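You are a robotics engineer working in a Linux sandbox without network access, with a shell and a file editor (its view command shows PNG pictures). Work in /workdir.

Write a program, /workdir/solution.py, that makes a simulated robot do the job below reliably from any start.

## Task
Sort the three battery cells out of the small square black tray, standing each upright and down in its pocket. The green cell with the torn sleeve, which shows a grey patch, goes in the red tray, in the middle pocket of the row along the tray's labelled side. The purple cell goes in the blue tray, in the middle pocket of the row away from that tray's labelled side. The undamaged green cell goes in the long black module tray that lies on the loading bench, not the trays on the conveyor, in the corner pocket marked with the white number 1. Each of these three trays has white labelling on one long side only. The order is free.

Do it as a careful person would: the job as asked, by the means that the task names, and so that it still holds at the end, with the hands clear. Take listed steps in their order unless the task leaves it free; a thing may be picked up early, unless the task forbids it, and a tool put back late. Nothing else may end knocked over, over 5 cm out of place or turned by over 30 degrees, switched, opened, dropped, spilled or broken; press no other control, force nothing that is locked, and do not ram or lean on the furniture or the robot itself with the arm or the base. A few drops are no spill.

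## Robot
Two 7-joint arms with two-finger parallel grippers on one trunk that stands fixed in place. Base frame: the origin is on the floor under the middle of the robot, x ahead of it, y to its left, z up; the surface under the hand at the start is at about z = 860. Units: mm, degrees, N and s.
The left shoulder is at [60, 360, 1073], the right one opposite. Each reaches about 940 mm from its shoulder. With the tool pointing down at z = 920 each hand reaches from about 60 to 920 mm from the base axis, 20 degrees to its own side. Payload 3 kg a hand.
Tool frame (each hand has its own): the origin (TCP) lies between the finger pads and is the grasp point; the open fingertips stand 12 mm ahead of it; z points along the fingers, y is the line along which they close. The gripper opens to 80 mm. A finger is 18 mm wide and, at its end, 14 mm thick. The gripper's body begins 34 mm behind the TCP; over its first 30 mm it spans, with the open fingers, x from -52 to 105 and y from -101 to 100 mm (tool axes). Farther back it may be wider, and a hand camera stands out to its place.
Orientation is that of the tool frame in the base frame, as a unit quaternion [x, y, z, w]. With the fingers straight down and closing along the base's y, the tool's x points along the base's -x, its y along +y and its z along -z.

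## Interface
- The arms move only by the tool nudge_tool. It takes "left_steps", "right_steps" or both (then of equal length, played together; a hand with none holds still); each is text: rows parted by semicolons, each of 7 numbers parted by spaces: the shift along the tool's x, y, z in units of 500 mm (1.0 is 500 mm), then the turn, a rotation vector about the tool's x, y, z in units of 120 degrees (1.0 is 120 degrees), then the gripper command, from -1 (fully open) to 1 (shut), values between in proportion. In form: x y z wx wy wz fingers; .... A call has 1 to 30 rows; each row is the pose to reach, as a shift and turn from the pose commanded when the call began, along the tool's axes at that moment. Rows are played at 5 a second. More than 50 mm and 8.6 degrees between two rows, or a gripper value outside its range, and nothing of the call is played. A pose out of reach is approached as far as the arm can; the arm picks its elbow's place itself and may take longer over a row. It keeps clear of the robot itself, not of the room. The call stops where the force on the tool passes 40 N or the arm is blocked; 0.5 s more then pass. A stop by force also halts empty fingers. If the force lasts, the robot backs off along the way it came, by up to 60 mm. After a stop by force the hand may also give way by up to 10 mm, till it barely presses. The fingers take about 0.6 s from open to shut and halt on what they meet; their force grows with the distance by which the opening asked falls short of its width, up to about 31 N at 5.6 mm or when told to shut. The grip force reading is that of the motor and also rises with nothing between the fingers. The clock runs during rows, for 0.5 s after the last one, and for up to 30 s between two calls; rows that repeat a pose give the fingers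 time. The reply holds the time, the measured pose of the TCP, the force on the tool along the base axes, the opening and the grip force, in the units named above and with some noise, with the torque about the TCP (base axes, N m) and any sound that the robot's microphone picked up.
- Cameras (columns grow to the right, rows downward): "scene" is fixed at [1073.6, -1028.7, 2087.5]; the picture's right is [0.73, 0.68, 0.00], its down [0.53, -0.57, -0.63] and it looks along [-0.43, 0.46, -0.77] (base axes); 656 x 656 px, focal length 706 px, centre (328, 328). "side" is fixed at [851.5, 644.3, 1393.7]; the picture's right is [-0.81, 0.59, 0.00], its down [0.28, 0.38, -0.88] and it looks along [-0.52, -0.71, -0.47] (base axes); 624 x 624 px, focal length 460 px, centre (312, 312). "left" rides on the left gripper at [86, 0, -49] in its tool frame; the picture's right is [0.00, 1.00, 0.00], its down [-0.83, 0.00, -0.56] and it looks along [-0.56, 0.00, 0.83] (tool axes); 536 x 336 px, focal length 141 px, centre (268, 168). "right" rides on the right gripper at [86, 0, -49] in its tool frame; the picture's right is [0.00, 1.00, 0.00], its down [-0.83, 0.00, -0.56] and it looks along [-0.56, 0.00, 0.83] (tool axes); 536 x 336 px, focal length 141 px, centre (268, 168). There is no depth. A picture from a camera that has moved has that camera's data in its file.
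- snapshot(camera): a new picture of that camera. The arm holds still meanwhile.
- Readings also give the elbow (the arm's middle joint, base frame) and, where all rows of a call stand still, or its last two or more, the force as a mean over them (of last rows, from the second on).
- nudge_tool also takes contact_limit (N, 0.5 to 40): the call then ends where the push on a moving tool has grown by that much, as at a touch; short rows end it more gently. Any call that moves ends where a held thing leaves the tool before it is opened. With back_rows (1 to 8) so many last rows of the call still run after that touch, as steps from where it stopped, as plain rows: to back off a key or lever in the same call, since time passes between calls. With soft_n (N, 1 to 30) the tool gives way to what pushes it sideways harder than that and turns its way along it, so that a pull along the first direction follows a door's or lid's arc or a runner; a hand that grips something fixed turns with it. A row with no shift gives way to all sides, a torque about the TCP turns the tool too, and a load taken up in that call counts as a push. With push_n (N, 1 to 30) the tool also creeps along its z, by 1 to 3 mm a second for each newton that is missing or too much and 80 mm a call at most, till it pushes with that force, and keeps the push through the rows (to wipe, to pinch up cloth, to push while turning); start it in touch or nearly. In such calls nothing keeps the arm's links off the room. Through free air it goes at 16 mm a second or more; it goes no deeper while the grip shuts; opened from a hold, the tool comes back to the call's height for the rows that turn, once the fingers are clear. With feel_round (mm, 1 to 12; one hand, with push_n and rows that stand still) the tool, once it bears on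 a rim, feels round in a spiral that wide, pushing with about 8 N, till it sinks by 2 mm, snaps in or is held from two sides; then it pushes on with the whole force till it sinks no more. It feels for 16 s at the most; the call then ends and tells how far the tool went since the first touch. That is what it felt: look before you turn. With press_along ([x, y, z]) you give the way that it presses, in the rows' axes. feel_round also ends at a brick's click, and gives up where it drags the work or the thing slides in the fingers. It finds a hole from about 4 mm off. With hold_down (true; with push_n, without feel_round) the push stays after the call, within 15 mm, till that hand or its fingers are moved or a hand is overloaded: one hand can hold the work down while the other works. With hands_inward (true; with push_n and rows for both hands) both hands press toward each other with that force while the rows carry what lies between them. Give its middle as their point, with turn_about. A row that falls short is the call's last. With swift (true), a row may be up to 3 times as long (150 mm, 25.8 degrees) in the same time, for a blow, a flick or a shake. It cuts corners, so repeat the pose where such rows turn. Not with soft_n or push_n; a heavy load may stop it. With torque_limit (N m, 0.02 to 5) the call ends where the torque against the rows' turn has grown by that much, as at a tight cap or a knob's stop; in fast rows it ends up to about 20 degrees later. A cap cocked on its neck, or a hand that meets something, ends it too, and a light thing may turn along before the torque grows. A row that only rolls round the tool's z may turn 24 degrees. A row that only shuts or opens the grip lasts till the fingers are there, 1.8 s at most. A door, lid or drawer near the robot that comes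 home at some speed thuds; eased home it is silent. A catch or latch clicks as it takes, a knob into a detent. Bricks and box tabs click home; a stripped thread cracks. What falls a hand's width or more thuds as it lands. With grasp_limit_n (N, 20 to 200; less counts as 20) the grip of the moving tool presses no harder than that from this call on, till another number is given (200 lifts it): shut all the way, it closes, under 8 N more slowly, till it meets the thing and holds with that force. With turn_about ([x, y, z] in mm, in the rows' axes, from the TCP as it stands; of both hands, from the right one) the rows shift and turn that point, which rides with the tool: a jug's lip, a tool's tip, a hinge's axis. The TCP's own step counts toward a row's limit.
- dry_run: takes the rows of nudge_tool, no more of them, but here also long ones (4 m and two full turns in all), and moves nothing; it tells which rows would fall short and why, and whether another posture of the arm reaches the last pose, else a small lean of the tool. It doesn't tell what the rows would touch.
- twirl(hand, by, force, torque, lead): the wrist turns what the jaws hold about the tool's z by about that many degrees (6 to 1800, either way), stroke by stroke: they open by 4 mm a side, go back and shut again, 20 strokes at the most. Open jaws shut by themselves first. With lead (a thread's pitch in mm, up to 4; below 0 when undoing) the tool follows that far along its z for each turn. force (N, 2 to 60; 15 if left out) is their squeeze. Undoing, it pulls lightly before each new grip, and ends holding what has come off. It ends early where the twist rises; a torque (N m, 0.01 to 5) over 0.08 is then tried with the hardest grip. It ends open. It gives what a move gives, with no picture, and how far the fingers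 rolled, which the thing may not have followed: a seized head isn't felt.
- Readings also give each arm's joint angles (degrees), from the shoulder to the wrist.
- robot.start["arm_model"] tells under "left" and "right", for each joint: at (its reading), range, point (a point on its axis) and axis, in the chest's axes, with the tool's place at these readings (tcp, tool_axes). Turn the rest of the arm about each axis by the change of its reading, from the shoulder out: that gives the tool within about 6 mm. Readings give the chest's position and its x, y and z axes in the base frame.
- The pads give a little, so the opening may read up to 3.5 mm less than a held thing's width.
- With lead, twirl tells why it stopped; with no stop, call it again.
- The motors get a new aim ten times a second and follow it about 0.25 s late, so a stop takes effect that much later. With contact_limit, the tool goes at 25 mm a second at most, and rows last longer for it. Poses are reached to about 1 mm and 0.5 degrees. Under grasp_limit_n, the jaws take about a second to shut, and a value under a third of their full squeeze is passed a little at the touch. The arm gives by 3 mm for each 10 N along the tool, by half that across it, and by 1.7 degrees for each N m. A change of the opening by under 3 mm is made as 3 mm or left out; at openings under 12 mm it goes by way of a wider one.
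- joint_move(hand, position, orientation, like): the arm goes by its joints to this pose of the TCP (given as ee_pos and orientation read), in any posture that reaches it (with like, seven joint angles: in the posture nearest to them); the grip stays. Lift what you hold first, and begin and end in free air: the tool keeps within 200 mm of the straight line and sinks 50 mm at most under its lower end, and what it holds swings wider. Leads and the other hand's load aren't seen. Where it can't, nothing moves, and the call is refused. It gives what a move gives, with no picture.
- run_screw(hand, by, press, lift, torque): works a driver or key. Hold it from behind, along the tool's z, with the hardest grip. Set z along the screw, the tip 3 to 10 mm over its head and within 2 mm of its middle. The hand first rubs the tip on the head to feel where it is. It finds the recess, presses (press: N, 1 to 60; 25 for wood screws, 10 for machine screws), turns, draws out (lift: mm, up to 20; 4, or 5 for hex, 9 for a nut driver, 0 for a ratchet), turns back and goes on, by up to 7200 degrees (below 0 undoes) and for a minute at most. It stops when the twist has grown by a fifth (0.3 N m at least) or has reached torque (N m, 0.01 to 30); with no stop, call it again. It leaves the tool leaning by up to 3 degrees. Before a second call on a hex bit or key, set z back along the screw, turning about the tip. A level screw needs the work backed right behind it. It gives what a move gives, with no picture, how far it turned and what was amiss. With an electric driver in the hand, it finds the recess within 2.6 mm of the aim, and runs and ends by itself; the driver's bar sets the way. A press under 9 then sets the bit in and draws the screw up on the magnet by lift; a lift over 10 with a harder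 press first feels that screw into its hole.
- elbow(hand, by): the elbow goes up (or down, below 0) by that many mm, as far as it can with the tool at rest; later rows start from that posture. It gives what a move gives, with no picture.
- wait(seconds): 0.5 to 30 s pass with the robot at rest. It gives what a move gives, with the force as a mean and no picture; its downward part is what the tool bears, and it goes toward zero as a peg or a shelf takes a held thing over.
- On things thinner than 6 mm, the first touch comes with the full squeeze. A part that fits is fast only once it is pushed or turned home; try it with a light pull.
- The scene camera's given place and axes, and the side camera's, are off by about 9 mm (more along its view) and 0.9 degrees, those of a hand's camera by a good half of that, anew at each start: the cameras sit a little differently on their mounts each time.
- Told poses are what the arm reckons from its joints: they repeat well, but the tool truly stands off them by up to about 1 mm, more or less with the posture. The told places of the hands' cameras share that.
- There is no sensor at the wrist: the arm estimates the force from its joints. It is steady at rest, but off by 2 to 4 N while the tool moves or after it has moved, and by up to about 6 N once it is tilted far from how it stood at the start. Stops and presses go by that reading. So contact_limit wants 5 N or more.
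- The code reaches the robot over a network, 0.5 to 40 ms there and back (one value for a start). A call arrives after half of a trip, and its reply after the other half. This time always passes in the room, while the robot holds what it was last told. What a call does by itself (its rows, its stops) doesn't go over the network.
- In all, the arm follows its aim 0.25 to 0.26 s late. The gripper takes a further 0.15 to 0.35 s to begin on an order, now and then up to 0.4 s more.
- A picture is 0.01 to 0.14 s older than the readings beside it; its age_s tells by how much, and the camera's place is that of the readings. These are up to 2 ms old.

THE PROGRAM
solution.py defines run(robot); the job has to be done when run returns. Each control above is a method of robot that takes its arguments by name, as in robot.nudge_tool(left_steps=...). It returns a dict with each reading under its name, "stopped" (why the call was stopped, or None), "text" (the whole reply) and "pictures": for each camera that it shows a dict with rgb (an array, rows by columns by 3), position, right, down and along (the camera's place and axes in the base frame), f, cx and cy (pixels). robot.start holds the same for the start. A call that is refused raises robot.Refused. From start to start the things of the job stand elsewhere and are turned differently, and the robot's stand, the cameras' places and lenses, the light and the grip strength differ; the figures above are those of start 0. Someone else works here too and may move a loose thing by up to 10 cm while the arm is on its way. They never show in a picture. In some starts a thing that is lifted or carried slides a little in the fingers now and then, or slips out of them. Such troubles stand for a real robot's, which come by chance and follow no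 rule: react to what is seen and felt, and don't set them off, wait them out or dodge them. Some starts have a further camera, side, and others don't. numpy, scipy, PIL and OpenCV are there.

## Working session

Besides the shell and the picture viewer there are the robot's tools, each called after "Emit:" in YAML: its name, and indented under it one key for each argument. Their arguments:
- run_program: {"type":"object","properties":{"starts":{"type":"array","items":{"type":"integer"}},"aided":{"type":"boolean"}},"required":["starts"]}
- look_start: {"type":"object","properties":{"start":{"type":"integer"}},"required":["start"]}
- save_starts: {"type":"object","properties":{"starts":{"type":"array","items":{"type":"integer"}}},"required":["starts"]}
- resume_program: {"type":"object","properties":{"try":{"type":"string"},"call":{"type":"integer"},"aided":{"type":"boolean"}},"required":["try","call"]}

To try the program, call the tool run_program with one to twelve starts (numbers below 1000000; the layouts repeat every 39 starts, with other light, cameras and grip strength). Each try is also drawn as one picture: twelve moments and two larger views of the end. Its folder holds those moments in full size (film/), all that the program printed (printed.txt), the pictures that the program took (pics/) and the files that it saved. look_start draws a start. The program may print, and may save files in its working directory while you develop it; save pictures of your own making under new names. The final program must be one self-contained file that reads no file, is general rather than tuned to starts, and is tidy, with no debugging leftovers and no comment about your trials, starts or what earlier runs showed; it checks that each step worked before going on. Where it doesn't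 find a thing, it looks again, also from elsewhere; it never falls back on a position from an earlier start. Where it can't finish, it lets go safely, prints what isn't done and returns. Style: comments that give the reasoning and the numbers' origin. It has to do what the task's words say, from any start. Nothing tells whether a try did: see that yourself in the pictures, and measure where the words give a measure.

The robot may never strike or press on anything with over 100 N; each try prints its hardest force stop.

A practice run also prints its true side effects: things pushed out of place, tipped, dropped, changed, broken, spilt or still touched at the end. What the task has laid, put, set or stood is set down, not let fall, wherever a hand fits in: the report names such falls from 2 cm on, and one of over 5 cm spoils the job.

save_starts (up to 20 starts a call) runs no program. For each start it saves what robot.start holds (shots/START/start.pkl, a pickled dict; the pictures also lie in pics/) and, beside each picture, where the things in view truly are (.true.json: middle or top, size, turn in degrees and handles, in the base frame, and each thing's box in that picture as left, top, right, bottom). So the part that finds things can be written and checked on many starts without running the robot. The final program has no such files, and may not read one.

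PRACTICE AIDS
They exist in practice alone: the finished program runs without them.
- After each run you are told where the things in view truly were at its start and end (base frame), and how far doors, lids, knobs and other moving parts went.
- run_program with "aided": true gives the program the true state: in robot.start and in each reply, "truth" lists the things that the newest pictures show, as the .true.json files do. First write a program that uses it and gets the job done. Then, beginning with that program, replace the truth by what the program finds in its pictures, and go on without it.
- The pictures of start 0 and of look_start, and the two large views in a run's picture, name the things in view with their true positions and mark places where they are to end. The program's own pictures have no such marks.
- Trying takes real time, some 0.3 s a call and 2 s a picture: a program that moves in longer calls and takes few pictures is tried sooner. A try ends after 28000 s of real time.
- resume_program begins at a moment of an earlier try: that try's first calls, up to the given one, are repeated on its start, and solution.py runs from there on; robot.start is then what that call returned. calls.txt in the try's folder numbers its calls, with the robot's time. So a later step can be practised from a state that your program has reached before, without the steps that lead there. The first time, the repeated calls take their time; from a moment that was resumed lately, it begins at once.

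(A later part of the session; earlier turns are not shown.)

```bash
cd /workdir && cat src/g_job.py
```

```text
# ----------------------------------------------------------------- the job

GRIP_HEIGHT = 44.0      # over the foot: in the deepest pocket, 22 mm, the fingertips stay 10 mm clear
CLEARANCE = 15.0        # of a carried cell over the trays
SIDE_OPENING = 44.0     # leaves 13 mm on each side of a cell
CARRY_SPEED = 60.0      # mm/s, gentle with a damaged cell
OVERVIEW = BENCH + 320  # from here one picture takes in an arm's half of the bench
LEAN = 21.0             # pitched further with the camera down, the gripper's body meets the bench
SIDEWAYS = 74.0         # the same for a pitch with the camera up, holding a standing cell by its top


def upright_pitch(held):
    """The tool's pitch at which a cell, given in the tool's frame, is upright."""
    return np.degrees(np.arctan2(held.axis[0], -held.axis[2]))


def holding(held, centre, yaw, pitch):
    """The pose of the tool that has the held cell's centre at a place."""
    return Pose(centre - Pose(np.zeros(3), yaw, pitch).place(held.centre), yaw, pitch)


def resting_pitches(held):
    """The pitches at which a held cell can be put down, each with the cell's tilt then, the least tilt first."""
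    if abs(held.axis[1]) > 0.7:     # held by its ends, it stays level
        return [(0.0, 90)]
    pitches = [(wrapped(upright_pitch(held) + tilt), abs(tilt)) for tilt in (0, 90, -90, 180)]
    return [(pitch, tilt) for pitch, tilt in pitches if -LEAN <= pitch <= (LEAN if tilt == 90 else SIDEWAYS)]


class Sorter:
    """Looks, plans and moves, with one arm at a time."""

    def __init__(self, robot):
        self.robot = robot
        self.arms = [Arm(robot, side) for side in ("left", "right")]
        self.scene = Scene()

    # Getting about

    def clash(self, poses, opening, held=None, spared=None):
        shape = np.concatenate([BODY, *finger_boxes(opening), *([held.rims()] if held else [])])
        return self.scene.clash(np.concatenate([pose.place(shape) for pose in poses]), spared)

    def route(self, arm, goal):
        """Up, across and down to the goal, by the lowest and straightest way that is clear."""
        level = max(arm.pose.position[2], goal.position[2])
        across = at_height(turned([0, 1], heading(goal.position - arm.pose.position)), 0.0)
        best = (np.inf, None)
        for rise in (0, 8, 16, 30, 55, 90, 140):
            for aside in (0, 50, -50, 100, -100):
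                if rise + abs(aside) / 15 > best[0]:
                    return best[1]
                first, last = (replace(pose, position=at_height(pose.position, level + rise)) for pose in (arm.pose, goal))
                # The arm reaches few places with the tool on its side, so it travels with it near upright.
                start, end = (replace(pose, pitch=min(pose.pitch, LEAN)) for pose in (first, last))
                line = arm.steps([start, end], 10, 8)
                middle = line[len(line) // 2]
                stops = [first, start, replace(middle, position=middle.position + aside * across), end, last]
                cost = rise + abs(aside) / 15 + self.clash([pose.raised(3 - CLEARANCE) for pose in arm.steps(stops, 12, 8)],
                                                           arm.width, arm.held)
                if cost < best[0]:
                    best = (cost, [*stops, goal])
        return best[1]

    def go(self, arm, goal):
        arm.move(*self.route(arm, goal), speed=CARRY_SPEED if arm.held else 200.0)

    def park(self, arm, ahead=330.0, aside=260.0):
        """Take a hand high up before its own shoulder, out of the other's way."""
        goal = Pose(at_height(arm.shoulder + [ahead, np.sign(arm.shoulder[1]) * aside, 0], OVERVIEW), 0.0)
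        if np.linalg.norm(arm.pose.position - goal.position) > 10:
            arm.move(arm.pose.raised(max(BENCH + 230 - arm.pose.position[2], 0)), goal)

    def choose(self, options, wanted):
        """Of options (cost, arm, pose, ...), the cheapest that touches nothing known and that the arm reaches."""
        options = sorted((option for option in options if option[0] < 1000), key=lambda option: option[0])
        for cost, arm, pose, *rest in options[:40]:
            note("option", wanted, round(cost, 1), arm.side, pose.position, round(arm.twist(pose)), round(pose.pitch))  #DEV
            self.park(self.arms[arm is self.arms[0]])
            if arm.reaches(pose):
                return arm, pose, *rest
        raise Trouble(f"there is no room or reach to {wanted}")

    def nearest_arm(self, *places):
        return min(self.arms, key=lambda arm: arm.distance(np.array(places)).max())

    # Looking

    def look(self, arms, poses):
        """A picture from the best of some poses, each given with its cost."""
        arm, pose = self.choose([(cost + arm.strain(pose) + self.clash([pose.raised(-CLEARANCE)], arm.width, arm.held),
                                  arm, pose) for arm in arms for cost, pose in poses], "look")
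        self.go(arm, pose)
        view = arm.look()
        self.scene.clear_space(view)
        return view

    def look_down(self, arm, place, twists, lowest=145):
        """Pictures of a place from above, with the camera swung round it."""
        bearing = arm.bearing(place)
        twists = sorted(twists, reverse=bool(arm.twist(arm.pose) > 0))
        return [self.look([arm], [((back + rise) / 4, Pose(at_height(place[:2] - turned([back, 0], bearing), BENCH + rise),
                                                           bearing + twist))
                                  for back in (0, 40, 80, 130) for rise in (lowest, 185, 230)]) for twist in twists]

    def look_from(self, point, side, distance):
        """A picture of a point from about the given side and distance, some 45 degrees from above."""
        poses = []
        for aside, skew, rise in lattice([0, 25, -25], [0, 45, -45, 90, -90], [1.0, 1.3, 1.7]).reshape(-1, 3):
            camera = point + distance * at_height(turned([1, 0], side + aside), rise)
            yaw = side + aside + 180 + skew
            poses.append((abs(aside) / 3 + abs(skew) / 10 + 40 * rise, Pose(Pose(camera, yaw).place(-CAMERA), yaw)))
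        return self.look([self.nearest_arm(point)], poses)

    def overviews(self):
        """Pictures of the bench from high up, two at a time, from ever other places."""
        for ahead, aside in ((340, 60), (480, -160), (480, 330), (220, -100)):
            views = []
            for arm in self.arms:
                self.park(arm, ahead, aside)
                views.append(arm.look())
            yield views

    def survey(self):
        """Find the trays, and on them how each camera really sits on its hand."""
        views = [arm.view(self.robot.start) for arm in self.arms]
        for more in self.overviews():
            views += more
            missing = self.scene.find_trays(views)
            if not missing:
                break
        else:
            raise Trouble("not found: " + ", ".join(missing))
        for view in views:
            self.scene.clear_space(view)
        for arm in self.arms:
            # The long tray's far end would mislead a camera that is not yet measured.
            for tray in sorted(self.scene.trays[1:], key=lambda tray: arm.distance(tray.centre)):
                views = self.look_down(arm, tray.centre, [0], 185) + self.look_down(arm, tray.centre, (-80, 0, 80), 105)
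                if self.scene.locate(views, tray, calibrate=True):
                    arm.mount = views[0].mount
                    break
            else:
                raise Trouble(f"the {arm.side} camera could not be measured")

    def locate(self, arm, tray, spot=(0, 0)):
        """Measure a tray from above a spot on it; gives the pictures."""
        for twists in ((-45, 45), (0, 90), (-90, 0)):
            views = self.look_down(arm, tray.place(spot, tray.top), twists)
            if self.scene.locate(views, tray):
                return views
        raise Trouble(f"the {tray.name} is not where it was")

    def identify_cells(self):
        """Find the three cells, and look round the green ones till one shows its grey patch."""
        square = self.scene.square
        arm, views = self.nearest_arm(square.centre), []
        for spot in ((0, 0), (40, 40), (-40, -40)):
            views = self.locate(arm, square, spot)
            greens, purples = (standing_cells(views, square, colour) for colour in ("green", "purple"))
            if (len(greens), len(purples)) == (2, 1):
                break
        else:
            raise Trouble("the square tray does not show two green cells and a purple one")
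        torn, purple, sound = self.scene.jobs
        (torn.cell, sound.cell), purple.cell = greens, purples[0]
        for _ in range(8):
            shares = np.array([bare_sectors(views, cell) for cell in greens])
            bare = np.sum(shares > 0.4, axis=1)
            note("bare", bare, shares)  #DEV
            if bare.max() >= bare.min() + 5:        # the patch spans up to 18 sectors, a glint one or two
                torn.cell, sound.cell = greens[bare.argmax()], greens[bare.argmin()]
                return
            promise = ndimage.uniform_filter1d(np.isnan(shares) + 3.0 * (shares > 0.4), 9, axis=1, mode="wrap")
            which, sector = np.unravel_index(promise.argmax(), promise.shape)
            views.append(self.look_from(greens[which].centre, heading(CIRCLE[sector]), 130))
        raise Trouble("neither green cell shows a grey patch")

    def find_labelled_side(self, tray):
        """Look at the long sides and turn the tray's frame so that +x is the labelled one."""
        arm = self.nearest_arm(tray.centre)
        near = np.sign(tray.local(arm.shoulder)[0]) or 1
        votes = 0
        for side, distance in ((near, 130), (-near, 130), (near, 170), (-near, 170)):
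            band, _ = long_side(tray, side)
            view = self.look_from(band.mean(axis=(0, 1)), tray.yaw + 90 - 90 * side, distance)
            sighted = sight_tray([view], tray, self.scene.others(tray))
            votes += sum(one * label_vote(view, sighted, one) for one in (1, -1))
            if votes:
                tray.yaw += 0 if votes > 0 else 180
                return
        raise Trouble(f"the labelling of the {tray.name} cannot be made out")

    def inspect(self, job):
        """Measure the cell from close by, following it if it is off its last place; tell whether it is there."""
        for twists in ((-45, 45), (-45, 45), (-90, 10), (-10, 90), (-45, 45)):
            place = job.cell.centre
            views = self.look_down(self.nearest_arm(place) if job.tumbled else self.owner(job), place, twists)
            for tray in self.scene.trays:
                if tray.covers(place, 40):
                    self.scene.locate(views, tray)
            if self.scene.measure_cell(views, job) and np.linalg.norm((job.cell.centre - place)[:2]) < 50:
                return True
            if not any(self.scene.sightings(view, job) for view in views):
                break
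        return False

    def find(self, job):
        """Find the cell wherever it has got to, and which way round it is."""
        if not (self.inspect(job) or self.search(job)):
            raise Lost("it is nowhere to be seen on the bench")
        if job.tumbled:
            cell, arm = job.cell, self.nearest_arm(job.cell.centre)
            if cell.tilt > 80 and cell.axis @ (arm.shoulder - cell.centre) < 0:
                cell.axis = -cell.axis      # of a lying cell, the nearer end is easier to look at
            side = heading(cell.axis) if cell.tilt > 15 else arm.bearing(cell.centre) + 180
            if ring_contrast(self.look_from(cell.head, side, 85), cell) > 0.08:
                cell.axis = -cell.axis

    def search(self, job):
        last = job.cell
        for views in self.overviews():
            job.cell = last
            for place in [place for view in views for place in self.scene.sightings(view, job)[:2]]:
                job.cell = replace(last, centre=place)
                if self.nearest_arm(place).distance(place) < 900 and self.inspect(job):
                    return True
        return False

    # Handling

    def owner(self, job):
        return self.nearest_arm(job.tray.place(job.pocket, BENCH))

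    def grasps(self, arm, cell):
        """Poses and openings for taking a cell by its sides or, if it lies, by its ends."""
        standing = abs(cell.axis[2]) > 0.995
        for yaw in arm.bearing(cell.centre) + np.arange(-180, 180, 15) if standing else heading(cell.axis) + np.array([0, 180]):
            for pitch in range(-20, 71, 10):
                ahead = Pose(cell.centre, yaw, pitch).axes[:, 2]
                slant = ahead @ cell.axis
                if abs(slant) > 0.8:
                    shift = -np.sign(slant) * (GRIP_HEIGHT - CELL_LENGTH / 2)
                    yield Pose(cell.centre + shift * cell.axis, yaw, pitch), SIDE_OPENING
                    continue
                # Across the cell, the pads take it 7 mm short of their middle; so the tips clear what it lies on.
                for shift in (22, 0, -22):
                    yield Pose(cell.centre + shift * cell.axis - 7 * unit(ahead - slant * cell.axis), yaw, pitch), SIDE_OPENING
        if abs(cell.axis[2]) < 0.15:
            for yaw, aside in lattice(heading(cell.axis) + np.array([-90, 90]), [0, 4, -4]).reshape(-1, 2):
                yield Pose(cell.centre + at_height(turned([aside, 0], yaw), 6.0), yaw), FULLY_OPEN

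    def ready_to_seat(self, job, arm, held):
        return arm is self.owner(job) and abs(held.axis[1]) < 0.7 and abs(upright_pitch(held)) <= LEAN

    def pick(self, job):
        """Take the cell with the grasp that leaves the fewest regrasps to do; gives the arm."""
        cell, options = job.cell, []
        for arm in self.arms:
            for pose, opening in self.grasps(arm, cell):
                held = pose.to_tool(cell)
                ends = [tilt for pitch, tilt in resting_pitches(held) if self.clears_bench(held, pitch, opening)]
                if ends:
                    cost = abs(upright_pitch(held)) if self.ready_to_seat(job, arm, held) else 200 + 2 * ends[0]
                    cost += 100 * (opening == FULLY_OPEN) + 50 * (arm is not self.owner(job))
                    options.append((cost + arm.strain(pose) + self.clash([pose], opening, spared=job), arm, pose, opening))
        arm, pose, opening = self.choose(options, "grasp the cell")
        self.go(arm, pose.raised(cell.rims()[:, 2].max() + 32 - pose.position[2]))
        view = arm.look()
        hull = sleeve_hull(view, cell.colour, view.outline(cell.rims()), self.scene.other_cells(view, job))
        note("confirm", hull is not None and np.median(np.abs(hull_misses(view, hull, cell, self.scene.surface(cell.centre)))))  #DEV
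        if hull is None or np.median(np.abs(hull_misses(view, hull, cell, self.scene.surface(cell.centre)))) > 4:
            raise Trouble("the cell has moved")
        arm.grip(opening)
        if arm.touch(pose.raised(6), 25) or arm.touch(pose) and arm.pose.position[2] > pose.position[2] + 3:
            raise Trouble("the hand has met something on its way to the cell")
        arm.grip(0)
        # The pads give, so the opening reads up to 3.5 mm less than the width.
        if abs(arm.width + 1.5 - (CELL_LENGTH if opening == FULLY_OPEN else 2 * CELL_RADIUS)) > 3:
            raise Trouble("the fingers have not closed on the cell")
        arm.held, job.resting = arm.pose.to_tool(cell), False
        arm.held.centre[1] = 0
        if opening != FULLY_OPEN:       # the pads have squared it up
            arm.held.axis = unit(arm.held.axis * [1, 0, 1])
        arm.move(arm.pose.raised(self.scene.surface(cell.rims(), 5).max() + CLEARANCE - cell.rims()[:, 2].min()),
                 speed=CARRY_SPEED)
        self.check_hold(arm, arm.look())
        return arm

    @staticmethod
    def clears_bench(held, pitch, opening):
        """Whether, at this pitch, the held cell comes down on the bench before the hand does."""
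        pose = Pose(np.zeros(3), 0.0, pitch)
        return pose.place(held.rims())[:, 2].min() < pose.place(np.concatenate([BODY, *finger_boxes(opening)]))[:, 2].min()

    def check_hold(self, arm, view):
        """See whether the cell has slid in the fingers. Under 2 mm, the picture is less sure than the grasp."""
        expected = arm.pose.to_base(arm.held)
        cell = fit_held_cell(view, expected, arm.pose.position, self.scene.surface(expected.foot))
        if cell is not None:
            note("hold", arm.held.foot, arm.pose.to_tool(cell).foot, round(upright_pitch(arm.pose.to_tool(cell)), 1))  #DEV
            if np.linalg.norm((cell.foot - expected.foot) @ arm.axes[:, ::2]) > 2:
                arm.held = arm.pose.to_tool(cell)
        return cell

    def hover(self, job, arm, leeway):
        """Bring the cell upright over its pocket and measure both in one picture."""
        tray = job.tray
        for _ in range(4):
            def over_pocket(yaw, z):
                return holding(arm.held, tray.place(job.pocket, z + CELL_LENGTH / 2), yaw, upright_pitch(arm.held))

            poses = [over_pocket(yaw, tray.floor) for yaw in arm.pose.yaw + np.arange(-180, 180, 15)]
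            _, pose = self.choose([(arm.strain(pose) + abs(wrapped(pose.yaw - arm.pose.yaw)) / 8
                                    + self.clash([pose], SIDE_OPENING), arm, pose) for pose in poses], "set the cell in")
            self.go(arm, over_pocket(pose.yaw, tray.top + CLEARANCE))
            view = arm.look()
            cell = self.check_hold(arm, view)
            if not self.scene.refine(view, tray, job.pocket, leeway):
                self.locate(arm, tray, job.pocket)
                continue
            aim = over_pocket(pose.yaw, tray.top + 4)
            if np.linalg.norm((aim.position - arm.pose.position)[:2]) < 4:
                if cell is not None:
                    # Sideways the cell shows the camera's own error, which the pocket shares.
                    aim.position -= arm.axes[:, 1] * (arm.pose.to_tool(cell).foot[1] - arm.held.foot[1])
                return aim
        raise Trouble("the cell could not be lined up with its pocket")

    def seat(self, job, arm):
        """Lower the cell into its pocket, and let go only once it is seen to be down."""
        tray = job.tray
        for leeway in (4, 8, 8, 8):     # feeling for the pocket may drag the tray a little
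            aim = self.hover(job, arm, leeway)
            arm.move(aim, speed=CARRY_SPEED)
            arm.touch(aim.raised(tray.floor - tray.top - 4 - 3))
            note("touch", arm.pose.to_base(arm.held).foot[2] - tray.floor)  #DEV
            if arm.pose.to_base(arm.held).foot[2] > tray.floor + 4:
                arm.feel_for_pocket()
            self.check_hold(arm, arm.look())
            if arm.pose.to_base(arm.held).foot[2] < tray.floor + 4:
                self.release(job, arm)
                job.tumbled = False
                return
            arm.move(arm.pose.raised(CLEARANCE), speed=CARRY_SPEED)
        raise Trouble("the cell does not go into its pocket")

    def set_down(self, job, arm):
        """Put the cell on the bare bench, as near upright as the grasp allows, where it is easy to take again."""
        held = arm.held
        spots, rooms = self.scene.free_spots()
        here = arm.pose.to_base(held).centre
        for pitch, tilt in [*resting_pitches(held), (arm.pose.pitch, None)]:
            height = BENCH - Pose(np.zeros(3), 0.0, pitch).place(held.rims() - held.centre)[:, 2].min()
            costs = np.linalg.norm(spots - here[:2], axis=1) / 15 - np.minimum(rooms, 100) / 2 + 50
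            costs += np.maximum(np.abs(arm.distance(spots) - 455) - 45, 0) + np.maximum(self.owner(job).distance(spots) - 700, 0)
            options = []
            for index in np.argsort(costs)[:60]:
                for twist in range(-90, 91, 15):
                    pose = holding(held, at_height(spots[index], height), arm.bearing(spots[index]) + twist, pitch)
                    options.append((costs[index] + arm.strain(pose) + self.clash([pose.raised(2)], arm.width + 26), arm, pose))
            try:
                _, pose = self.choose(options, "put the cell down")
            except Trouble:
                continue
            self.go(arm, pose.raised(CLEARANCE))
            arm.touch(pose.raised(-1), 7)
            self.release(job, arm)
            return
        raise Trouble("there is no place to put the cell down")

    def release(self, job, arm):
        """Open the fingers and draw them straight up, clear of the cell."""
        if arm.held:
            job.cell, job.resting, arm.held = arm.pose.to_base(arm.held), True, None
        arm.grip(min(max(arm.width + 14, SIDE_OPENING), FULLY_OPEN))
        arm.move(arm.pose.raised(max(BENCH + 130 - arm.pose.position[2], 10)), speed=100)
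        arm.grip(FULLY_OPEN)

    def free_hands(self, job):
        """After trouble, put down what is held and get the hands clear."""
        for arm in self.arms:
            if arm.held:
                with suppress(Trouble):
                    self.set_down(job, arm)
            if arm.held:
                with suppress(Trouble):
                    arm.touch(arm.pose.raised(BENCH - arm.pose.position[2]))
            if arm.opening < FULLY_OPEN:
                if not job.resting:
                    job.cell, job.tumbled = replace(job.cell, centre=arm.pose.position), True
                with suppress(Trouble):
                    self.release(job, arm)

    def sort(self, job):
        """Look, act and look again, till the cell is seen upright and down in its pocket."""
        self.find_labelled_side(job.tray)
        self.locate(self.owner(job), job.tray, job.pocket)
        for _ in range(12):     # a cell that has fallen on its head takes four rounds
            try:
                self.find(job)
                if job.done:
                    return
                arm = self.pick(job)
                if self.ready_to_seat(job, arm, arm.held):
                    self.seat(job, arm)
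                else:
                    self.set_down(job, arm)
            except Lost:
                raise
            except Trouble as trouble:
                print(f"{job.name}: {trouble}; looking again")
                self.free_hands(job)
        raise Trouble("too many tries")


def run(robot):
    sorter = Sorter(robot)
    try:
        sorter.survey()
        sorter.identify_cells()
    except Trouble as trouble:
        print(f"No cell is sorted: {trouble}")
        return
    for job in sorter.scene.jobs:
        try:
            sorter.sort(job)
            print(f"The {job.name} stands in its pocket of the {job.tray.name}.")
        except Trouble as trouble:
            print(f"Not done: the {job.name}: {trouble}")
    for arm in sorter.arms:
        with suppress(Trouble):
            sorter.park(arm)
```

```bash
cd /workdir && cat dev/harness.py dev/build.py dev/ed.py dev/off.py dev/replay.py dev/sum.sh dev/lib.py; ls dev runs | head -120; nproc
```

```text
# ---- DEV HARNESS
import pickle as _pickle, traceback as _tb, time as _time, builtins as _b
np.set_printoptions(precision=2, suppress=True, linewidth=250, legacy="1.25")
_F = open('dbg.txt', 'w')
def note(*a): _b.print('   ', *a, file=_F, flush=True)
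def print(*a): _b.print(*a); _b.print('PRINT', *a, file=_F, flush=True)
class _Rec:
    def __init__(s, robot):
        s._r = robot; s.start = robot.start; s.Refused = robot.Refused; s.log = [('start', {}, dict(robot.start))]; s.T = {}; s.n = 0; s.np = 0
        s._upd(robot.start)
    def _upd(s, r):
        for t in r.get('truth', []):
            o = s.T.get(t['name']); s.T[t['name']] = t
            if 'pocket' in t['name']:
                if not o or o['top'] != t['top']: note('TRUE', t['name'], t['top'])
            elif 'cell' in t['name'] or 'tray' in t['name']:
                if not o or any(o.get(k) != t.get(k) for k in ('centre', 'tilt')): note('TRUE', t['name'], t.get('centre'), t.get('yaw'), t.get('tilt'))
    def __getattr__(s, name):
        def call(**kw):
            r = getattr(s._r, name)(**kw); s.log.append((name, kw, dict(r))); s.n += 1
            sd = 'left' if 'left_steps' in kw else 'right' if 'right_steps' in kw else None
            if name == 'snapshot': s.np += 1; _b.print(s.n, 'SNAP', s.np, kw['camera'], file=_F)
            elif name == 'dry_run':
                if 'every row' not in r['text']: _b.print(s.n, 'dry', r['text'][:160].replace('\n', ' '), file=_F)
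            elif sd:
                _b.print(s.n, sd[0].upper(), kw[sd + '_steps'].count(';') + 1, 't', r['clock'], r[sd + '_ee_pos'], 'F', r[sd + '_force'], 'w', r[sd + '_grip_width'], r[sd + '_grip_force'], [k for k in kw if 'steps' not in k] or '', r['stopped'] or '', file=_F, flush=True)
            s._upd(r)
            return r
        return call
_run = run
def run(robot):
    rec = _Rec(robot); t0 = _time.process_time()
    try:
        _run(rec)
    except Exception:
        print(_tb.format_exc()[-900:])
    note('cpu', _time.process_time() - t0)
    _pickle.dump(rec.log, open('log.pkl', 'wb'))
import sys, glob
src=''.join(open(f).read() for f in sorted(glob.glob('/workdir/src/*.py')))
if sys.argv[1]=='final':
    src=''.join(l for l in src.splitlines(True) if '#DEV' not in l)
else:
    src+=open('/workdir/dev/harness.py').read()
    for x in sys.argv[2:]: src+=open(f'/workdir/dev/{x}.py').read()
compile(src,'s','exec')
open('/workdir/solution.py','w').write(src); print(len(src.splitlines()),'lines')
def edit(name,*pairs):
    import glob
    p=glob.glob(f'/workdir/src/{name}*.py')[0]; s=open(p).read()
    for a,b in zip(pairs[::2],pairs[1::2]):
        if isinstance(a,tuple):
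            i=s.index(a[0]); j=s.index(a[1],i+1) if a[1] else len(s); s=s[:i]+b+s[j:]
        else:
            assert s.count(a)==1,(s.count(a),a); s=s.replace(a,b)
    open(p,'w').write(s)
import sys, glob, time
from lib import *
import types
S=types.ModuleType('S'); sys.modules['S']=S
exec(compile(''.join(open(f).read() for f in sorted(glob.glob('/workdir/src/*.py'))),'sol','exec'),S.__dict__)
S.note=print
np.set_printoptions(precision=2,suppress=True,linewidth=200)
def white(p):
    im=p['rgb'][:210].reshape(-1,3).astype(float); l=im.mean(1); return np.median(im[l>l.mean()],0)
def mkview(e,w,mount=np.zeros(6)):
    tag,side,r,sn,T=e
    v=S.View(sn['pictures'][side],w,mount)
    R=Rot.from_quat(r[side+'_orientation']).as_matrix(); p=np.array(r[side+'_ee_pos']); o=r[side+'_grip_width']/2
    for sg in(-1,1):
        pts=np.array([[x,sg*(o+y),z] for x in(-11,11) for y,z in[(-2,13),(16,13),(16,-10),(-2,-10)]]); v.seen[v.outline(pts@R.T+p,3)]=0
        pts=np.array([[x,sg*(o+y),z] for x in(-12,12) for y,z in[(8,-10),(17,-10),(32,-40),(8,-40)]]); v.seen[v.outline(pts@R.T+p,3)]=0
    v.seen[296:]=0
    v.tool=(p,R)
    return v
class _Fake:
    def __init__(s,start): s.start=start
def load(run):
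    """-> list of (snapno, side, view, pose, truth)"""
    log=pickle.load(open(glob.glob(f'/workdir/runs/{run}')[0]+'/log.pkl','rb'))
    arms={sd:S.Arm(_Fake(log[0][2]),sd) for sd in('left','right')}
    out=[None]; T={}
    for name,kw,r in log:
        for t in r.get('truth',[]): T[t['name']]=t
        if 'left_ee_pos' in r:
            for a in arms.values(): a.read(r)
        if name=='snapshot':
            a=arms[kw['camera']]; v=a.view(r); v.side=a.side; v.pose=a.pose; v.T=dict(T); v.raw=r['pictures'][a.side]; v.n=len(out); v.width=a.width; out.append(v)
    return out
def trays(T):
    from dataclasses import replace
    return {k:replace(t,centre=np.array(T[n]['centre'][:2]),yaw=T[n]['yaw']) for k,t,n in [('red',S.coloured_tray('red'),'reject tray'),('blue',S.coloured_tray('blue'),'sample tray'),('module',S.black_tray('m',20),'module tray'),('square',S.black_tray('s',6),'spare tray')]}
from off import *
import sys
class Done(BaseException): pass
class Fake:
    def __init__(s,log,upto): s.log=log; s.i=0; s.start=log[0][2]; s.upto=upto
    def __getattr__(s,name):
        def call(**kw):
            s.i+=1
            if s.i>s.upto or s.i>=len(s.log): raise Done
            assert s.log[s.i][0]==name,(s.i,name,s.log[s.i][0]); return s.log[s.i][2]
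        return call
def replay(run,upto):
    log=pickle.load(open(glob.glob(f'/workdir/runs/{run}')[0]+'/log.pkl','rb'))
    keep=[]; init=S.Sorter.__init__
    def i2(s,r): init(s,r); keep.append(s)
    S.Sorter.__init__=i2; S.note=lambda *a:None
    try: S.run(Fake(log,upto))
    except Done: pass
    S.Sorter.__init__=init
    return keep[0]
def cmap(sc):
    im=cv2.applyColorMap(np.clip((sc.clutter-860)*1.2,0,255).astype(np.uint8),cv2.COLORMAP_TURBO)[...,::-1].copy()
    im[sc.bare&(sc.clutter<=860)]=200; im[(sc.surface(sc.places)>860)&(sc.clutter<=860)]=100
    return cv2.resize(im[::-1,::-1],None,fx=3,fy=3,interpolation=0)
if __name__=='__main__':
    save(grid([cmap(replay(sys.argv[1],int(n)).scene) for n in sys.argv[2:]],1))
#!/bin/bash
# compact digest of dbg.txt
for d in /workdir/runs/$1*; do echo "== $(basename $d)"; grep -E "$2" $d/dbg.txt | cut -c1-${3:-150}; done
import pickle, json, glob, numpy as np, cv2
from PIL import Image
from scipy.spatial.transform import Rotation as Rot
def proj(p,P):
    M=np.array([p['right'],p['down'],p['along']]); q=(P-np.array(p['position']))@M.T
    z=np.maximum(q[...,2],1e-3)
    return np.stack([p['cx']+p['f']*q[...,0]/z-0.5,p['cy']+p['f']*q[...,1]/z-0.5],-1)
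def ortho(p,c,yaw,z,xr,yr,res):
    a=np.radians(yaw); X,Y=np.meshgrid(np.arange(xr[0],xr[1],res),np.arange(yr[0],yr[1],res),indexing='ij')
    P=np.stack([c[0]+np.cos(a)*X-np.sin(a)*Y,c[1]+np.sin(a)*X+np.cos(a)*Y,X*0+z],-1)
    uv=proj(p,P).astype(np.float32)
    return cv2.remap(p['rgb'],uv[...,0],uv[...,1],cv2.INTER_CUBIC)
def save(im,n='m'): Image.fromarray(np.ascontiguousarray(im)).save(f'/workdir/pics/{n}.png')
def grid(ims,nc):
    ims=list(ims)
    h=max(i.shape[0] for i in ims); w=max(i.shape[1] for i in ims)
    out=[]
    for i in ims:
        c=np.zeros((h,w,3),np.uint8); c[:i.shape[0],:i.shape[1]]=i if i.ndim==3 else i[...,None]; out.append(c)
    ims=out
    while len(ims)%nc: ims.append(ims[0]*0)
    return np.vstack([np.hstack(ims[i:i+nc]) for i in range(0,len(ims),nc)])
def gam(im,g=0.5): return (255*(im/255.)**g).astype(np.uint8)
dev:
build.py
ed.py
explore1.py
explore2.py
harness.py
lib.py
mont.py
off.py
replay.py
sum.sh
t.py
t10.py
t2.py
t3.py
t4.py
t5.py
t6.py
t7.py
t8.py
t9.py
tab.py
tab2.py
view.py

runs:
003_start1
004_start1
005_start0
005_start2
005_start4
005_start5
005_start6
005_start7
005_start8
005_start9
006_start2
007_start8
008_start8
009_start2
009_start6
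010_start0
010_start2
010_start5
010_start7
011_start0
011_start10
011_start14
011_start17
011_start7
011_start9
2
```

```bash
cd /workdir && for s in 7 9 10 14; do echo == $s; cut -c1-220 runs/011_start$s/dbg.txt | head -70; done
```

```text
== 7
    TRUE torn battery cell [434.0, 300.0, 898.0] -179.0 0
    TRUE reject tray middle front pocket [390.0, 599.0, 864.0]
    TRUE purple battery cell [578.0, 299.0, 898.0] 178.0 0
    TRUE sample tray middle back pocket [669.0, 438.0, 864.0]
    TRUE green battery cell [423.0, 176.0, 898.0] 180.0 0
    TRUE module tray front left corner pocket [570.0, -576.0, 866.0]
    TRUE reject tray [378.0, 585.0, 873.0] 51.0 0
    TRUE sample tray [656.0, 426.0, 873.0] -136.0 0
    TRUE spare tray [500.0, 238.0, 870.0] 180.0 0
1 L 2 t 1.1 [400.3, 420.9, 1179.8] F [-3.3, 0.8, -0.8] w 80.1 0.0  
3 SNAP 1 left
4 R 11 t 4.8 [400.6, -419.7, 1179.3] F [-0.4, 1.6, -0.5] w 80.1 0.1  
    TRUE module tray [486.0, -347.0, 870.0] 4.0 0
6 SNAP 2 right
    find module tray [ 480. -344.] 4.0 0.84
    find square tray [500. 240.] 90.0 0.8
    find red tray [380. 588.] 51.0 0.67
    find blue tray [656. 432.] 44.5 0.75
    option look 46.2 left [ 380.  588. 1045.] 0 0
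7 R 5 t 10.4 [391.0, -619.0, 1179.7] F [-1.8, -0.7, -0.4] w 80.1 0.1  
9 L 10 t 12.9 [379.9, 588.2, 1045.4] F [-2.0, -1.1, 0.3] w 80.1 0.1  
11 SNAP 3 left
    option look 34.2 left [380. 588. 965.] 80 0
13 L 13 t 17.2 [379.7, 587.9, 964.9] F [-2.1, 0.5, 0.4] w 80.1 0.0  
15 SNAP 4 left
    option look 26.2 left [380. 588. 965.] 0 0
17 L 11 t 21.1 [380.1, 588.3, 964.8] F [-2.2, -1.1, -0.4] w 80.1 0.1  
19 SNAP 5 left
    option look 34.2 left [380. 588. 965.] -80 0
21 L 12 t 25.2 [380.1, 587.3, 965.3] F [-0.2, -1.2, 0.8] w 80.1 0.0  
23 SNAP 6 left
    fit_tray red tray 0.14 [6, 6, 6, 6] [ 0.82 -2.6  -0.54 -2.74  1.31  0.31  0.35 -0.02 -0.  ]
    fit_tray red tray 0.14 [6, 6, 6, 6] [-0.   -0.   -0.   -2.73  1.31  0.29  0.35 -0.02 -0.  ]
    option look 46.2 right [ 500.  240. 1045.] 0 0
24 L 10 t 29.3 [389.5, 619.6, 1180.0] F [-1.1, 2.7, 0.8] w 80.1 0.0  
26 R 22 t 34.7 [494.4, 233.8, 1179.3] F [-0.8, 0.0, 0.5] w 80.1 0.1  
27 R 4 t 37.0 [499.0, 239.3, 1045.4] F [-0.8, 0.0, 0.1] w 80.1 0.0  
29 SNAP 7 right
    option look 34.2 right [500. 240. 965.] -80 0
31 R 13 t 41.5 [500.1, 240.4, 964.2] F [-0.5, -0.6, 0.2] w 80.1 0.0  
33 SNAP 8 right
    option look 26.2 right [500. 240. 965.] 0 0
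35 R 11 t 45.4 [500.4, 240.1, 965.6] F [-1.3, -0.8, 0.0] w 80.1 0.1  
37 SNAP 9 right
    option look 34.2 right [500. 240. 965.] 80 0
39 R 11 t 49.2 [499.6, 240.3, 964.9] F [-0.6, -0.5, -0.1] w 80.1 0.1  
41 SNAP 10 right
    fit_tray square tray 7.78 [21, 21, 25, 27] [ 1.31  2.06 -0.87 -0.67  3.95  6.22  0.38  0.28  0.13]
    option look 292.1 right [ 577.83  328.13 1045.  ] 0 0
42 dry right hand would fall short: row 2, 3, 4 (row 2: the arm is stretched; short by 40.0 mm and 19.0 degrees; no clear posture reaches the last pose from here)
    option look 292.1 right [ 577.83  328.13 1045.  ] 0 0
43 dry right hand would fall short: row 2, 3, 4 (row 2: the arm is stretched; short by 40.0 mm and 19.0 degrees; no clear posture reaches the last pose from here)
    option look 303.4 right [ 577.83  328.13 1090.  ] 0 0
44 dry right hand would fall short: row 2, 3, 4 (row 2: the arm is stretched; short by 53.0 mm and 22.0 degrees; no clear posture reaches the last pose from here)
    option look 429.6 right [ 607.89  368.08 1045.  ] 0 0
45 dry right hand would fall short: row 1, 2, 3, 4 (row 1: the arm is stretched; short by 5.0 mm and 2.0 degrees; no clear posture reaches the last pose from here)
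    option look 429.6 right [ 607.89  368.08 1045.  ] 0 0
46 dry right hand would fall short: row 1, 2, 3, 4 (row 1: the arm is stretched; short by 5.0 mm and 2.0 degrees; no clear posture reaches the last pose from here)
    option look 440.9 right [ 607.89  368.08 1090.  ] 0 0
47 dry right hand would fall short: row 1, 2, 3, 4 (row 1: the arm is stretched; short by 9.0 mm and 3.0 degrees; no clear posture reaches the last pose from here)
    option look 539.6 right [ 631.95  400.04 1045.  ] 0 0
48 dry right hand would fall short: row 1, 2, 3, 4 (row 1: the arm is stretched; short by 18.0 mm and 6.0 degrees; no clear posture reaches the last pose from here)
    option look 539.6 right [ 631.95  400.04 1045.  ] 0 0
49 dry right hand would fall short: row 1, 2, 3, 4 (row 1: the arm is stretched; short by 18.0 mm and 6.0 degrees; no clear posture reaches the last pose from here)
    option look 550.9 right [ 631.95  400.04 1090.  ] 0 0
50 dry right hand would fall short: row 1, 2, 3, 4 (row 1: the arm is stretched; short by 23.0 mm and 7.0 degrees; no clear posture reaches the last pose from here)
    option look 649.6 right [ 656.  432. 1045.] 0 0
51 dry right hand would fall short: row 1, 2, 3, 4 (row 1: the arm is stretched; short by 32.0 mm and 10.0 degrees; no clear posture reaches the last pose from here)
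    option look 649.6 right [ 656.  432. 1045.] 0 0
52 dry right hand would fall short: row 1, 2, 3, 4 (row 1: the arm is stretched; short by 32.0 mm and 10.0 degrees; no clear posture reaches the last pose from here)
== 9
    TRUE torn battery cell [411.0, -38.0, 898.0] -179.0 0
    TRUE reject tray middle front pocket [399.0, 207.0, 864.0]
    TRUE purple battery cell [556.0, -38.0, 898.0] 178.0 0
    TRUE sample tray middle back pocket [628.0, 291.0, 864.0]
    TRUE green battery cell [401.0, -162.0, 898.0] 180.0 0
    TRUE module tray front left corner pocket [485.0, -733.0, 866.0]
    TRUE module tray [478.0, -489.0, 870.0] -14.0 0
    TRUE reject tray [405.0, 190.0, 873.0] 109.0 0
    TRUE spare tray [478.0, -100.0, 870.0] 180.0 0
    TRUE sample tray [614.0, 302.0, 873.0] 143.0 0
1 L 8 t 2.3 [399.6, 419.9, 1179.5] F [-0.5, -1.3, -0.9] w 79.9 0.0  
3 SNAP 1 left
4 R 3 t 4.4 [399.7, -420.3, 1180.7] F [0.6, 1.6, -0.5] w 79.9 0.0  
6 SNAP 2 right
    find module tray [ 472. -488.] -14.5 0.84
    find square tray [ 476. -100.] 88.5 0.75
    find red tray [404. 196.] -71.0 0.71
    find blue tray [616. 308.] -37.0 0.78
    option look 46.2 left [ 404.  196. 1045.] 0 0
7 R 6 t 9.6 [390.3, -620.2, 1180.0] F [0.1, 0.2, 1.0] w 79.9 0.0  
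9 L 10 t 12.3 [403.8, 195.6, 1045.2] F [0.5, 0.3, -1.6] w 79.9 0.1  
11 SNAP 3 left
    option look 34.2 left [404. 196. 965.] -80 0
13 L 13 t 16.5 [404.6, 195.7, 965.0] F [-0.4, -0.2, -1.3] w 79.9 0.0  
15 SNAP 4 left
    option look 26.2 left [404. 196. 965.] 0 0
17 L 11 t 20.3 [404.3, 196.3, 964.8] F [1.1, 1.4, -0.2] w 79.9 0.0  
19 SNAP 5 left
    option look 34.2 left [404. 196. 965.] 80 0
21 L 12 t 24.3 [403.9, 196.0, 965.9] F [-0.5, -0.9, 0.2] w 79.9 0.0  
23 SNAP 6 left
    fit_tray red tray 0.17 [6, 6, 6, 6] [-1.81 -2.68  0.21 -1.6  -2.76  4.97  0.05 -0.37 -0.14]
    fit_tray red tray 0.15 [6, 6, 6, 6] [ 0.   -0.02  0.01 -1.55 -2.72  4.98  0.06 -0.39 -0.14]
    option look 46.2 right [ 476. -100. 1045.] 0 0
24 L 15 t 29.5 [389.8, 619.5, 1180.5] F [-0.8, -0.2, -1.6] w 79.9 0.0  
26 R 18 t 33.6 [474.4, -99.7, 1044.2] F [-0.3, -0.2, 1.6] w 79.9 0.1  
28 SNAP 7 right
    option look 34.2 right [ 476. -100.  965.] -80 0
30 R 12 t 37.7 [476.0, -100.3, 965.0] F [0.4, -1.0, 0.8] w 79.9 0.0  
32 SNAP 8 right
    option look 26.2 right [ 476. -100.  965.] 0 0
34 R 11 t 41.5 [475.7, -99.3, 965.4] F [0.0, -0.4, -0.6] w 79.9 0.0  
36 SNAP 9 right
    option look 34.2 right [ 476. -100.  965.] 80 0
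38 R 12 t 45.5 [476.6, -100.1, 965.2] F [1.1, 0.0, 0.5] w 79.9 0.1  
40 SNAP 10 right
    fit_tray square tray 7.24 [21, 21, 20, 23] [ 4.92  5.96 -0.26  1.42  7.6  10.73  0.41  0.4   0.13]
    option look 46.2 right [ 404.69  190.8  1045.  ] 0 0
42 R 10 t 49.8 [403.9, 190.2, 1044.0] F [0.1, -2.1, -0.6] w 79.9 0.1  
44 SNAP 11 right
    option look 34.2 right [404.69 190.8  965.  ] 80 0
46 R 12 t 53.8 [404.2, 191.4, 964.9] F [-0.4, 1.1, 2.4] w 79.9 0.0  
48 SNAP 12 right
    option look 26.2 right [404.69 190.8  965.  ] 0 0
50 R 10 t 57.5 [405.5, 191.5, 964.7] F [0.2, -0.8, 0.5] w 79.9 0.0  
52 SNAP 13 right
    option look 34.2 right [404.69 190.8  965.  ] -80 0
54 R 11 t 61.3 [404.7, 190.8, 965.0] F [-0.9, -0.1, 0.5] w 79.9 0.0  
56 SNAP 14 right
    fit_tray red tray 0.17 [6, 6, 6, 6] [ 0.26  4.57 -0.01  2.18  3.6   3.71  0.13  0.05  0.03]
    fit_tray red tray 0.17 [6, 6, 6, 6] [ 0.01 -0.    0.01  2.17  3.6   3.74  0.13  0.05  0.03]
    option look 40.8 right [ 476. -100. 1005.] -45 0
58 R 10 t 65.3 [474.4, -99.5, 1005.8] F [-0.9, 1.3, 0.1] w 79.9 0.0  
60 SNAP 15 right
    option look 40.8 right [ 476. -100. 1005.] 45 0
62 R 13 t 69.5 [475.7, -100.4, 1004.8] F [-0.4, 0.1, 0.2] w 79.9 0.2  
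64 SNAP 16 right
    fit_tray square tray 7.4 [24, 21] [ 0.39  0.48 -0.08]
    option look 45.2 right [ 476. -100. 1005.] 90 0
66 R 7 t 72.8 [476.7, -99.4, 1004.7] F [-1.0, -0.9, 1.3] w 79.9 0.0  
== 10
    TRUE torn battery cell [436.0, 112.0, 898.0] -179.0 0
    TRUE reject tray middle front pocket [527.0, 416.0, 864.0]
    TRUE purple battery cell [580.0, 111.0, 898.0] 178.0 0
    TRUE sample tray middle back pocket [755.0, 213.0, 864.0]
    TRUE green battery cell [425.0, -12.0, 898.0] 180.0 0
    TRUE module tray front left corner pocket [623.0, -587.0, 866.0]
    TRUE module tray [528.0, -362.0, 870.0] 7.0 0
    TRUE spare tray [502.0, 50.0, 870.0] 180.0 0
    TRUE reject tray [544.0, 420.0, 873.0] -168.0 0
    TRUE sample tray [755.0, 195.0, 873.0] -89.0 0
1 L 7 t 2.1 [400.1, 420.4, 1180.3] F [0.9, 0.1, 0.4] w 80.0 0.0  
3 SNAP 1 left
4 R 7 t 5.0 [400.0, -420.1, 1179.7] F [-0.2, 0.0, -1.9] w 80.0 0.0  
6 SNAP 2 right
    find module tray [ 520. -360.] 7.0 0.72
    find square tray [500.  48.] 90.0 0.74
    find red tray [544. 420.] 12.0 0.82
    find blue tray [756. 196.] -88.5 0.74
    option look 46.2 left [ 544.  420. 1045.] 0 0
7 R 6 t 10.1 [390.3, -620.2, 1180.6] F [0.5, -0.5, -1.7] w 80.0 0.1  
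9 L 8 t 12.2 [544.3, 420.0, 1045.0] F [1.0, -0.1, 0.3] w 80.0 0.1  
    TRUE cell tester cord [919.0, 341.0, 875.0] None None
    TRUE cell tester plug [967.0, 300.0, 955.0] -90.0 90
11 SNAP 3 left
    option look 34.2 left [544. 420. 965.] -80 0
13 L 12 t 16.2 [543.9, 420.2, 965.4] F [0.7, 0.5, 1.6] w 80.0 0.1  
15 SNAP 4 left
    option look 26.2 left [544. 420. 965.] 0 0
17 L 11 t 20.1 [544.1, 419.8, 965.4] F [0.4, 0.5, 0.2] w 80.0 0.1  
19 SNAP 5 left
    option look 34.2 left [544. 420. 965.] 80 0
21 L 12 t 24.2 [543.3, 419.9, 965.6] F [0.1, -0.6, -0.5] w 80.0 0.1  
23 SNAP 6 left
    fit_tray red tray 0.19 [6, 6, 6, 6] [ 2.83  0.24  0.45  1.33  3.19  1.55  0.5  -0.04 -0.03]
    fit_tray red tray 0.18 [6, 6, 6, 6] [ 0.   -0.01  0.    1.33  3.18  1.57  0.5  -0.04 -0.03]
    option look 46.2 right [ 500.   48. 1045.] 0 0
24 L 15 t 29.1 [390.1, 619.7, 1179.5] F [1.3, -0.4, 0.2] w 80.0 0.1  
26 R 22 t 34.2 [501.0, 47.9, 1040.8] F [1.3, -0.5, -1.3] w 80.0 0.1  
28 SNAP 7 right
    option look 34.2 right [500.  48. 965.] 80 0
30 R 12 t 38.3 [499.8, 47.9, 965.3] F [0.1, -0.5, -1.5] w 80.0 0.0  
32 SNAP 8 right
    option look 26.2 right [500.  48. 965.] 0 0
34 R 11 t 42.1 [500.2, 48.2, 965.3] F [0.8, -3.1, -1.8] w 80.0 0.1  
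36 SNAP 9 right
    option look 34.2 right [500.  48. 965.] -80 0
38 R 12 t 46.2 [499.8, 48.1, 964.5] F [-1.0, -1.8, -1.0] w 80.0 0.0  
40 SNAP 10 right
    fit_tray square tray 7.21 [22, 28, 21, 19] [ 5.57  3.4   0.42 -0.09  8.24  9.21  0.77 -0.   -0.01]
    option look 78.8 right [ 654.42  114.88 1045.  ] 0 0
42 R 14 t 51.5 [654.0, 114.8, 1045.5] F [-0.5, -0.8, 0.6] w 80.0 0.0  
44 SNAP 11 right
    option look 66.8 right [654.42 114.88 965.  ] 80 0
46 R 13 t 55.7 [655.0, 114.9, 965.8] F [-0.8, 1.3, -1.5] w 80.0 0.1  
48 SNAP 12 right
    option look 58.8 right [654.42 114.88 965.  ] 0 0
50 R 11 t 59.6 [654.9, 114.9, 964.8] F [-1.0, -0.7, -3.2] w 80.0 0.0  
52 SNAP 13 right
    option look 66.8 right [654.42 114.88 965.  ] -80 0
54 R 12 t 63.7 [654.6, 114.9, 964.8] F [0.4, -0.2, -0.3] w 80.0 0.1  
56 SNAP 14 right
    fit_tray blue tray 0.16 [6, 6, 2, 4] [ 7.92  5.29  0.13  0.42  4.08 -0.79 -0.28 -0.03 -0.02]
    fit_tray blue tray 0.13 [6, 6, 2, 4] [ 0.08  0.06 -0.    0.37  4.07 -0.91 -0.29 -0.02 -0.02]
    option look 40.8 left [ 500.   48. 1005.] -45 0
57 R 22 t 70.2 [414.1, -545.3, 1173.5] F [-1.0, 1.1, -1.6] w 80.0 0.0  
58 R 2 t 71.1 [389.5, -618.9, 1179.5] F [0.8, 0.2, -1.7] w 80.0 0.0  
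60 L 21 t 75.8 [501.1, 47.8, 1007.1] F [1.0, -0.8, 0.1] w 80.0 0.1  
62 SNAP 15 left
    option look 40.8 left [ 500.   48. 1005.] 45 0
64 L 13 t 80.0 [499.7, 48.0, 1004.6] F [0.5, -0.7, 0.4] w 80.0 0.0  
== 14
    TRUE torn battery cell [647.0, -38.0, 898.0] -179.0 0
    TRUE reject tray middle front pocket [522.0, 59.0, 864.0]
    TRUE purple battery cell [791.0, -39.0, 898.0] 178.0 0
    TRUE sample tray middle back pocket [770.0, 390.0, 864.0]
    TRUE green battery cell [636.0, -162.0, 898.0] 180.0 0
    TRUE module tray front left corner pocket [539.0, -327.0, 866.0]
    TRUE spare tray [714.0, -100.0, 870.0] 180.0 0
    TRUE reject tray [505.0, 53.0, 873.0] 20.0 0
    TRUE sample tray [769.0, 372.0, 873.0] -93.0 0
    TRUE module tray [642.0, -548.0, 870.0] -171.0 0
1 L 6 t 1.9 [399.4, 420.1, 1180.3] F [-1.2, 0.1, -0.4] w 80.0 0.1  
3 SNAP 1 left
4 R 8 t 5.0 [399.9, -420.1, 1179.8] F [0.9, -2.0, 1.1] w 80.0 0.0  
6 SNAP 2 right
    find module tray [ 628. -548.] 9.5 0.77
    find square tray [700. -96.] 90.0 0.74
    find red tray [508.  56.] 20.5 0.57
    find blue tray [776. 372.] 87.5 0.69
    option look 46.2 left [ 508.   56. 1045.] 0 0
7 R 6 t 10.0 [389.1, -620.0, 1180.3] F [1.2, -1.1, 0.8] w 80.0 0.0  
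9 L 14 t 13.4 [507.3, 56.2, 1045.0] F [-1.5, -0.3, -0.3] w 80.0 0.0  
11 SNAP 3 left
    option look 34.2 left [508.  56. 965.] 80 0
13 L 12 t 17.4 [507.8, 55.7, 965.8] F [-1.9, 0.5, 0.8] w 80.0 0.0  
15 SNAP 4 left
    option look 26.2 left [508.  56. 965.] 0 0
17 L 11 t 21.3 [508.0, 55.5, 965.2] F [-1.0, 0.3, 0.0] w 80.0 0.1  
19 SNAP 5 left
    option look 34.2 left [508.  56. 965.] -80 0
21 L 11 t 25.1 [508.1, 56.3, 964.6] F [-0.3, -0.4, -0.9] w 80.0 0.0  
23 SNAP 6 left
    fit_tray red tray 0.12 [6, 6, 6, 6] [-3.25  1.68 -0.45  0.99 -3.74 -0.35  0.12 -0.12 -0.08]
    fit_tray red tray 0.12 [6, 6, 6, 6] [-0.    0.    0.    1.   -3.73 -0.34  0.13 -0.13 -0.08]
    option look 46.2 right [ 504.75   52.69 1045.  ] 0 0
24 L 19 t 31.7 [389.9, 620.0, 1177.6] F [-0.8, 0.3, -0.8] w 80.0 0.1  
26 R 22 t 36.6 [505.1, 52.4, 1042.3] F [0.9, -2.4, 1.2] w 80.0 0.0  
28 SNAP 7 right
    option look 34.2 right [504.75  52.69 965.  ] 80 0
30 R 13 t 40.9 [503.7, 52.9, 964.8] F [1.0, -0.5, 2.1] w 80.0 0.1  
32 SNAP 8 right
    option look 26.2 right [504.75  52.69 965.  ] 0 0
34 R 12 t 45.0 [505.0, 52.9, 965.0] F [-0.5, -0.3, 1.2] w 80.0 0.0  
36 SNAP 9 right
    option look 34.2 right [504.75  52.69 965.  ] -80 0
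38 R 10 t 48.6 [505.1, 52.8, 964.8] F [-0.6, -1.9, 1.4] w 80.0 0.0  
40 SNAP 10 right
    fit_tray red tray 0.24 [6, 4, 6, 4] [10.01  9.58  0.76  1.13  6.59 21.46 -0.08 -0.23 -0.13]
    fit_tray red tray 0.23 [6, 6, 6, 6] [-0.15 -0.08 -0.12  1.13  6.24 21.3  -0.14 -0.21 -0.12]
    option look 40.8 right [ 700.  -96. 1005.] -45 0
42 R 8 t 52.3 [699.6, -96.6, 1005.6] F [-0.1, -1.0, 1.2] w 80.0 0.0  
44 SNAP 11 right
    option look 40.8 right [ 700.  -96. 1005.] 45 0
46 R 13 t 56.6 [699.8, -95.6, 1005.2] F [1.5, -0.6, 2.4] w 80.0 0.1  
48 SNAP 12 right
    fit_tray square tray 7.04 [20, 22] [ 0.48 -0.3  -0.63]
    option look 45.2 right [ 700.  -96. 1005.] 90 0
50 R 7 t 59.9 [700.2, -96.6, 1004.4] F [1.5, -0.9, 2.4] w 80.0 0.1  
52 SNAP 13 right
    option look 36.2 right [ 700.  -96. 1005.] 0 0
54 R 13 t 64.2 [700.3, -95.5, 1005.4] F [0.4, -1.5, 0.5] w 80.0 0.0  
56 SNAP 14 right
    fit_tray square tray 7.41 [23, 21] [ 0.72 -1.19  1.17]
    option look 45.2 right [ 700.  -96. 1005.] -90 0
58 R 13 t 68.7 [700.2, -95.8, 1005.2] F [1.7, -1.4, 2.4] w 80.0 0.1  
60 SNAP 15 right
    option look 36.2 right [ 700.  -96. 1005.] 0 0
62 R 13 t 72.9 [699.4, -96.5, 1004.1] F [1.5, -0.7, 2.5] w 80.0 0.1  
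64 SNAP 16 right
    fit_tray square tray 6.96 [22, 19] [-0.6   0.46 -1.92]
PRINT No cell is sorted: the square tray is not where it was
```

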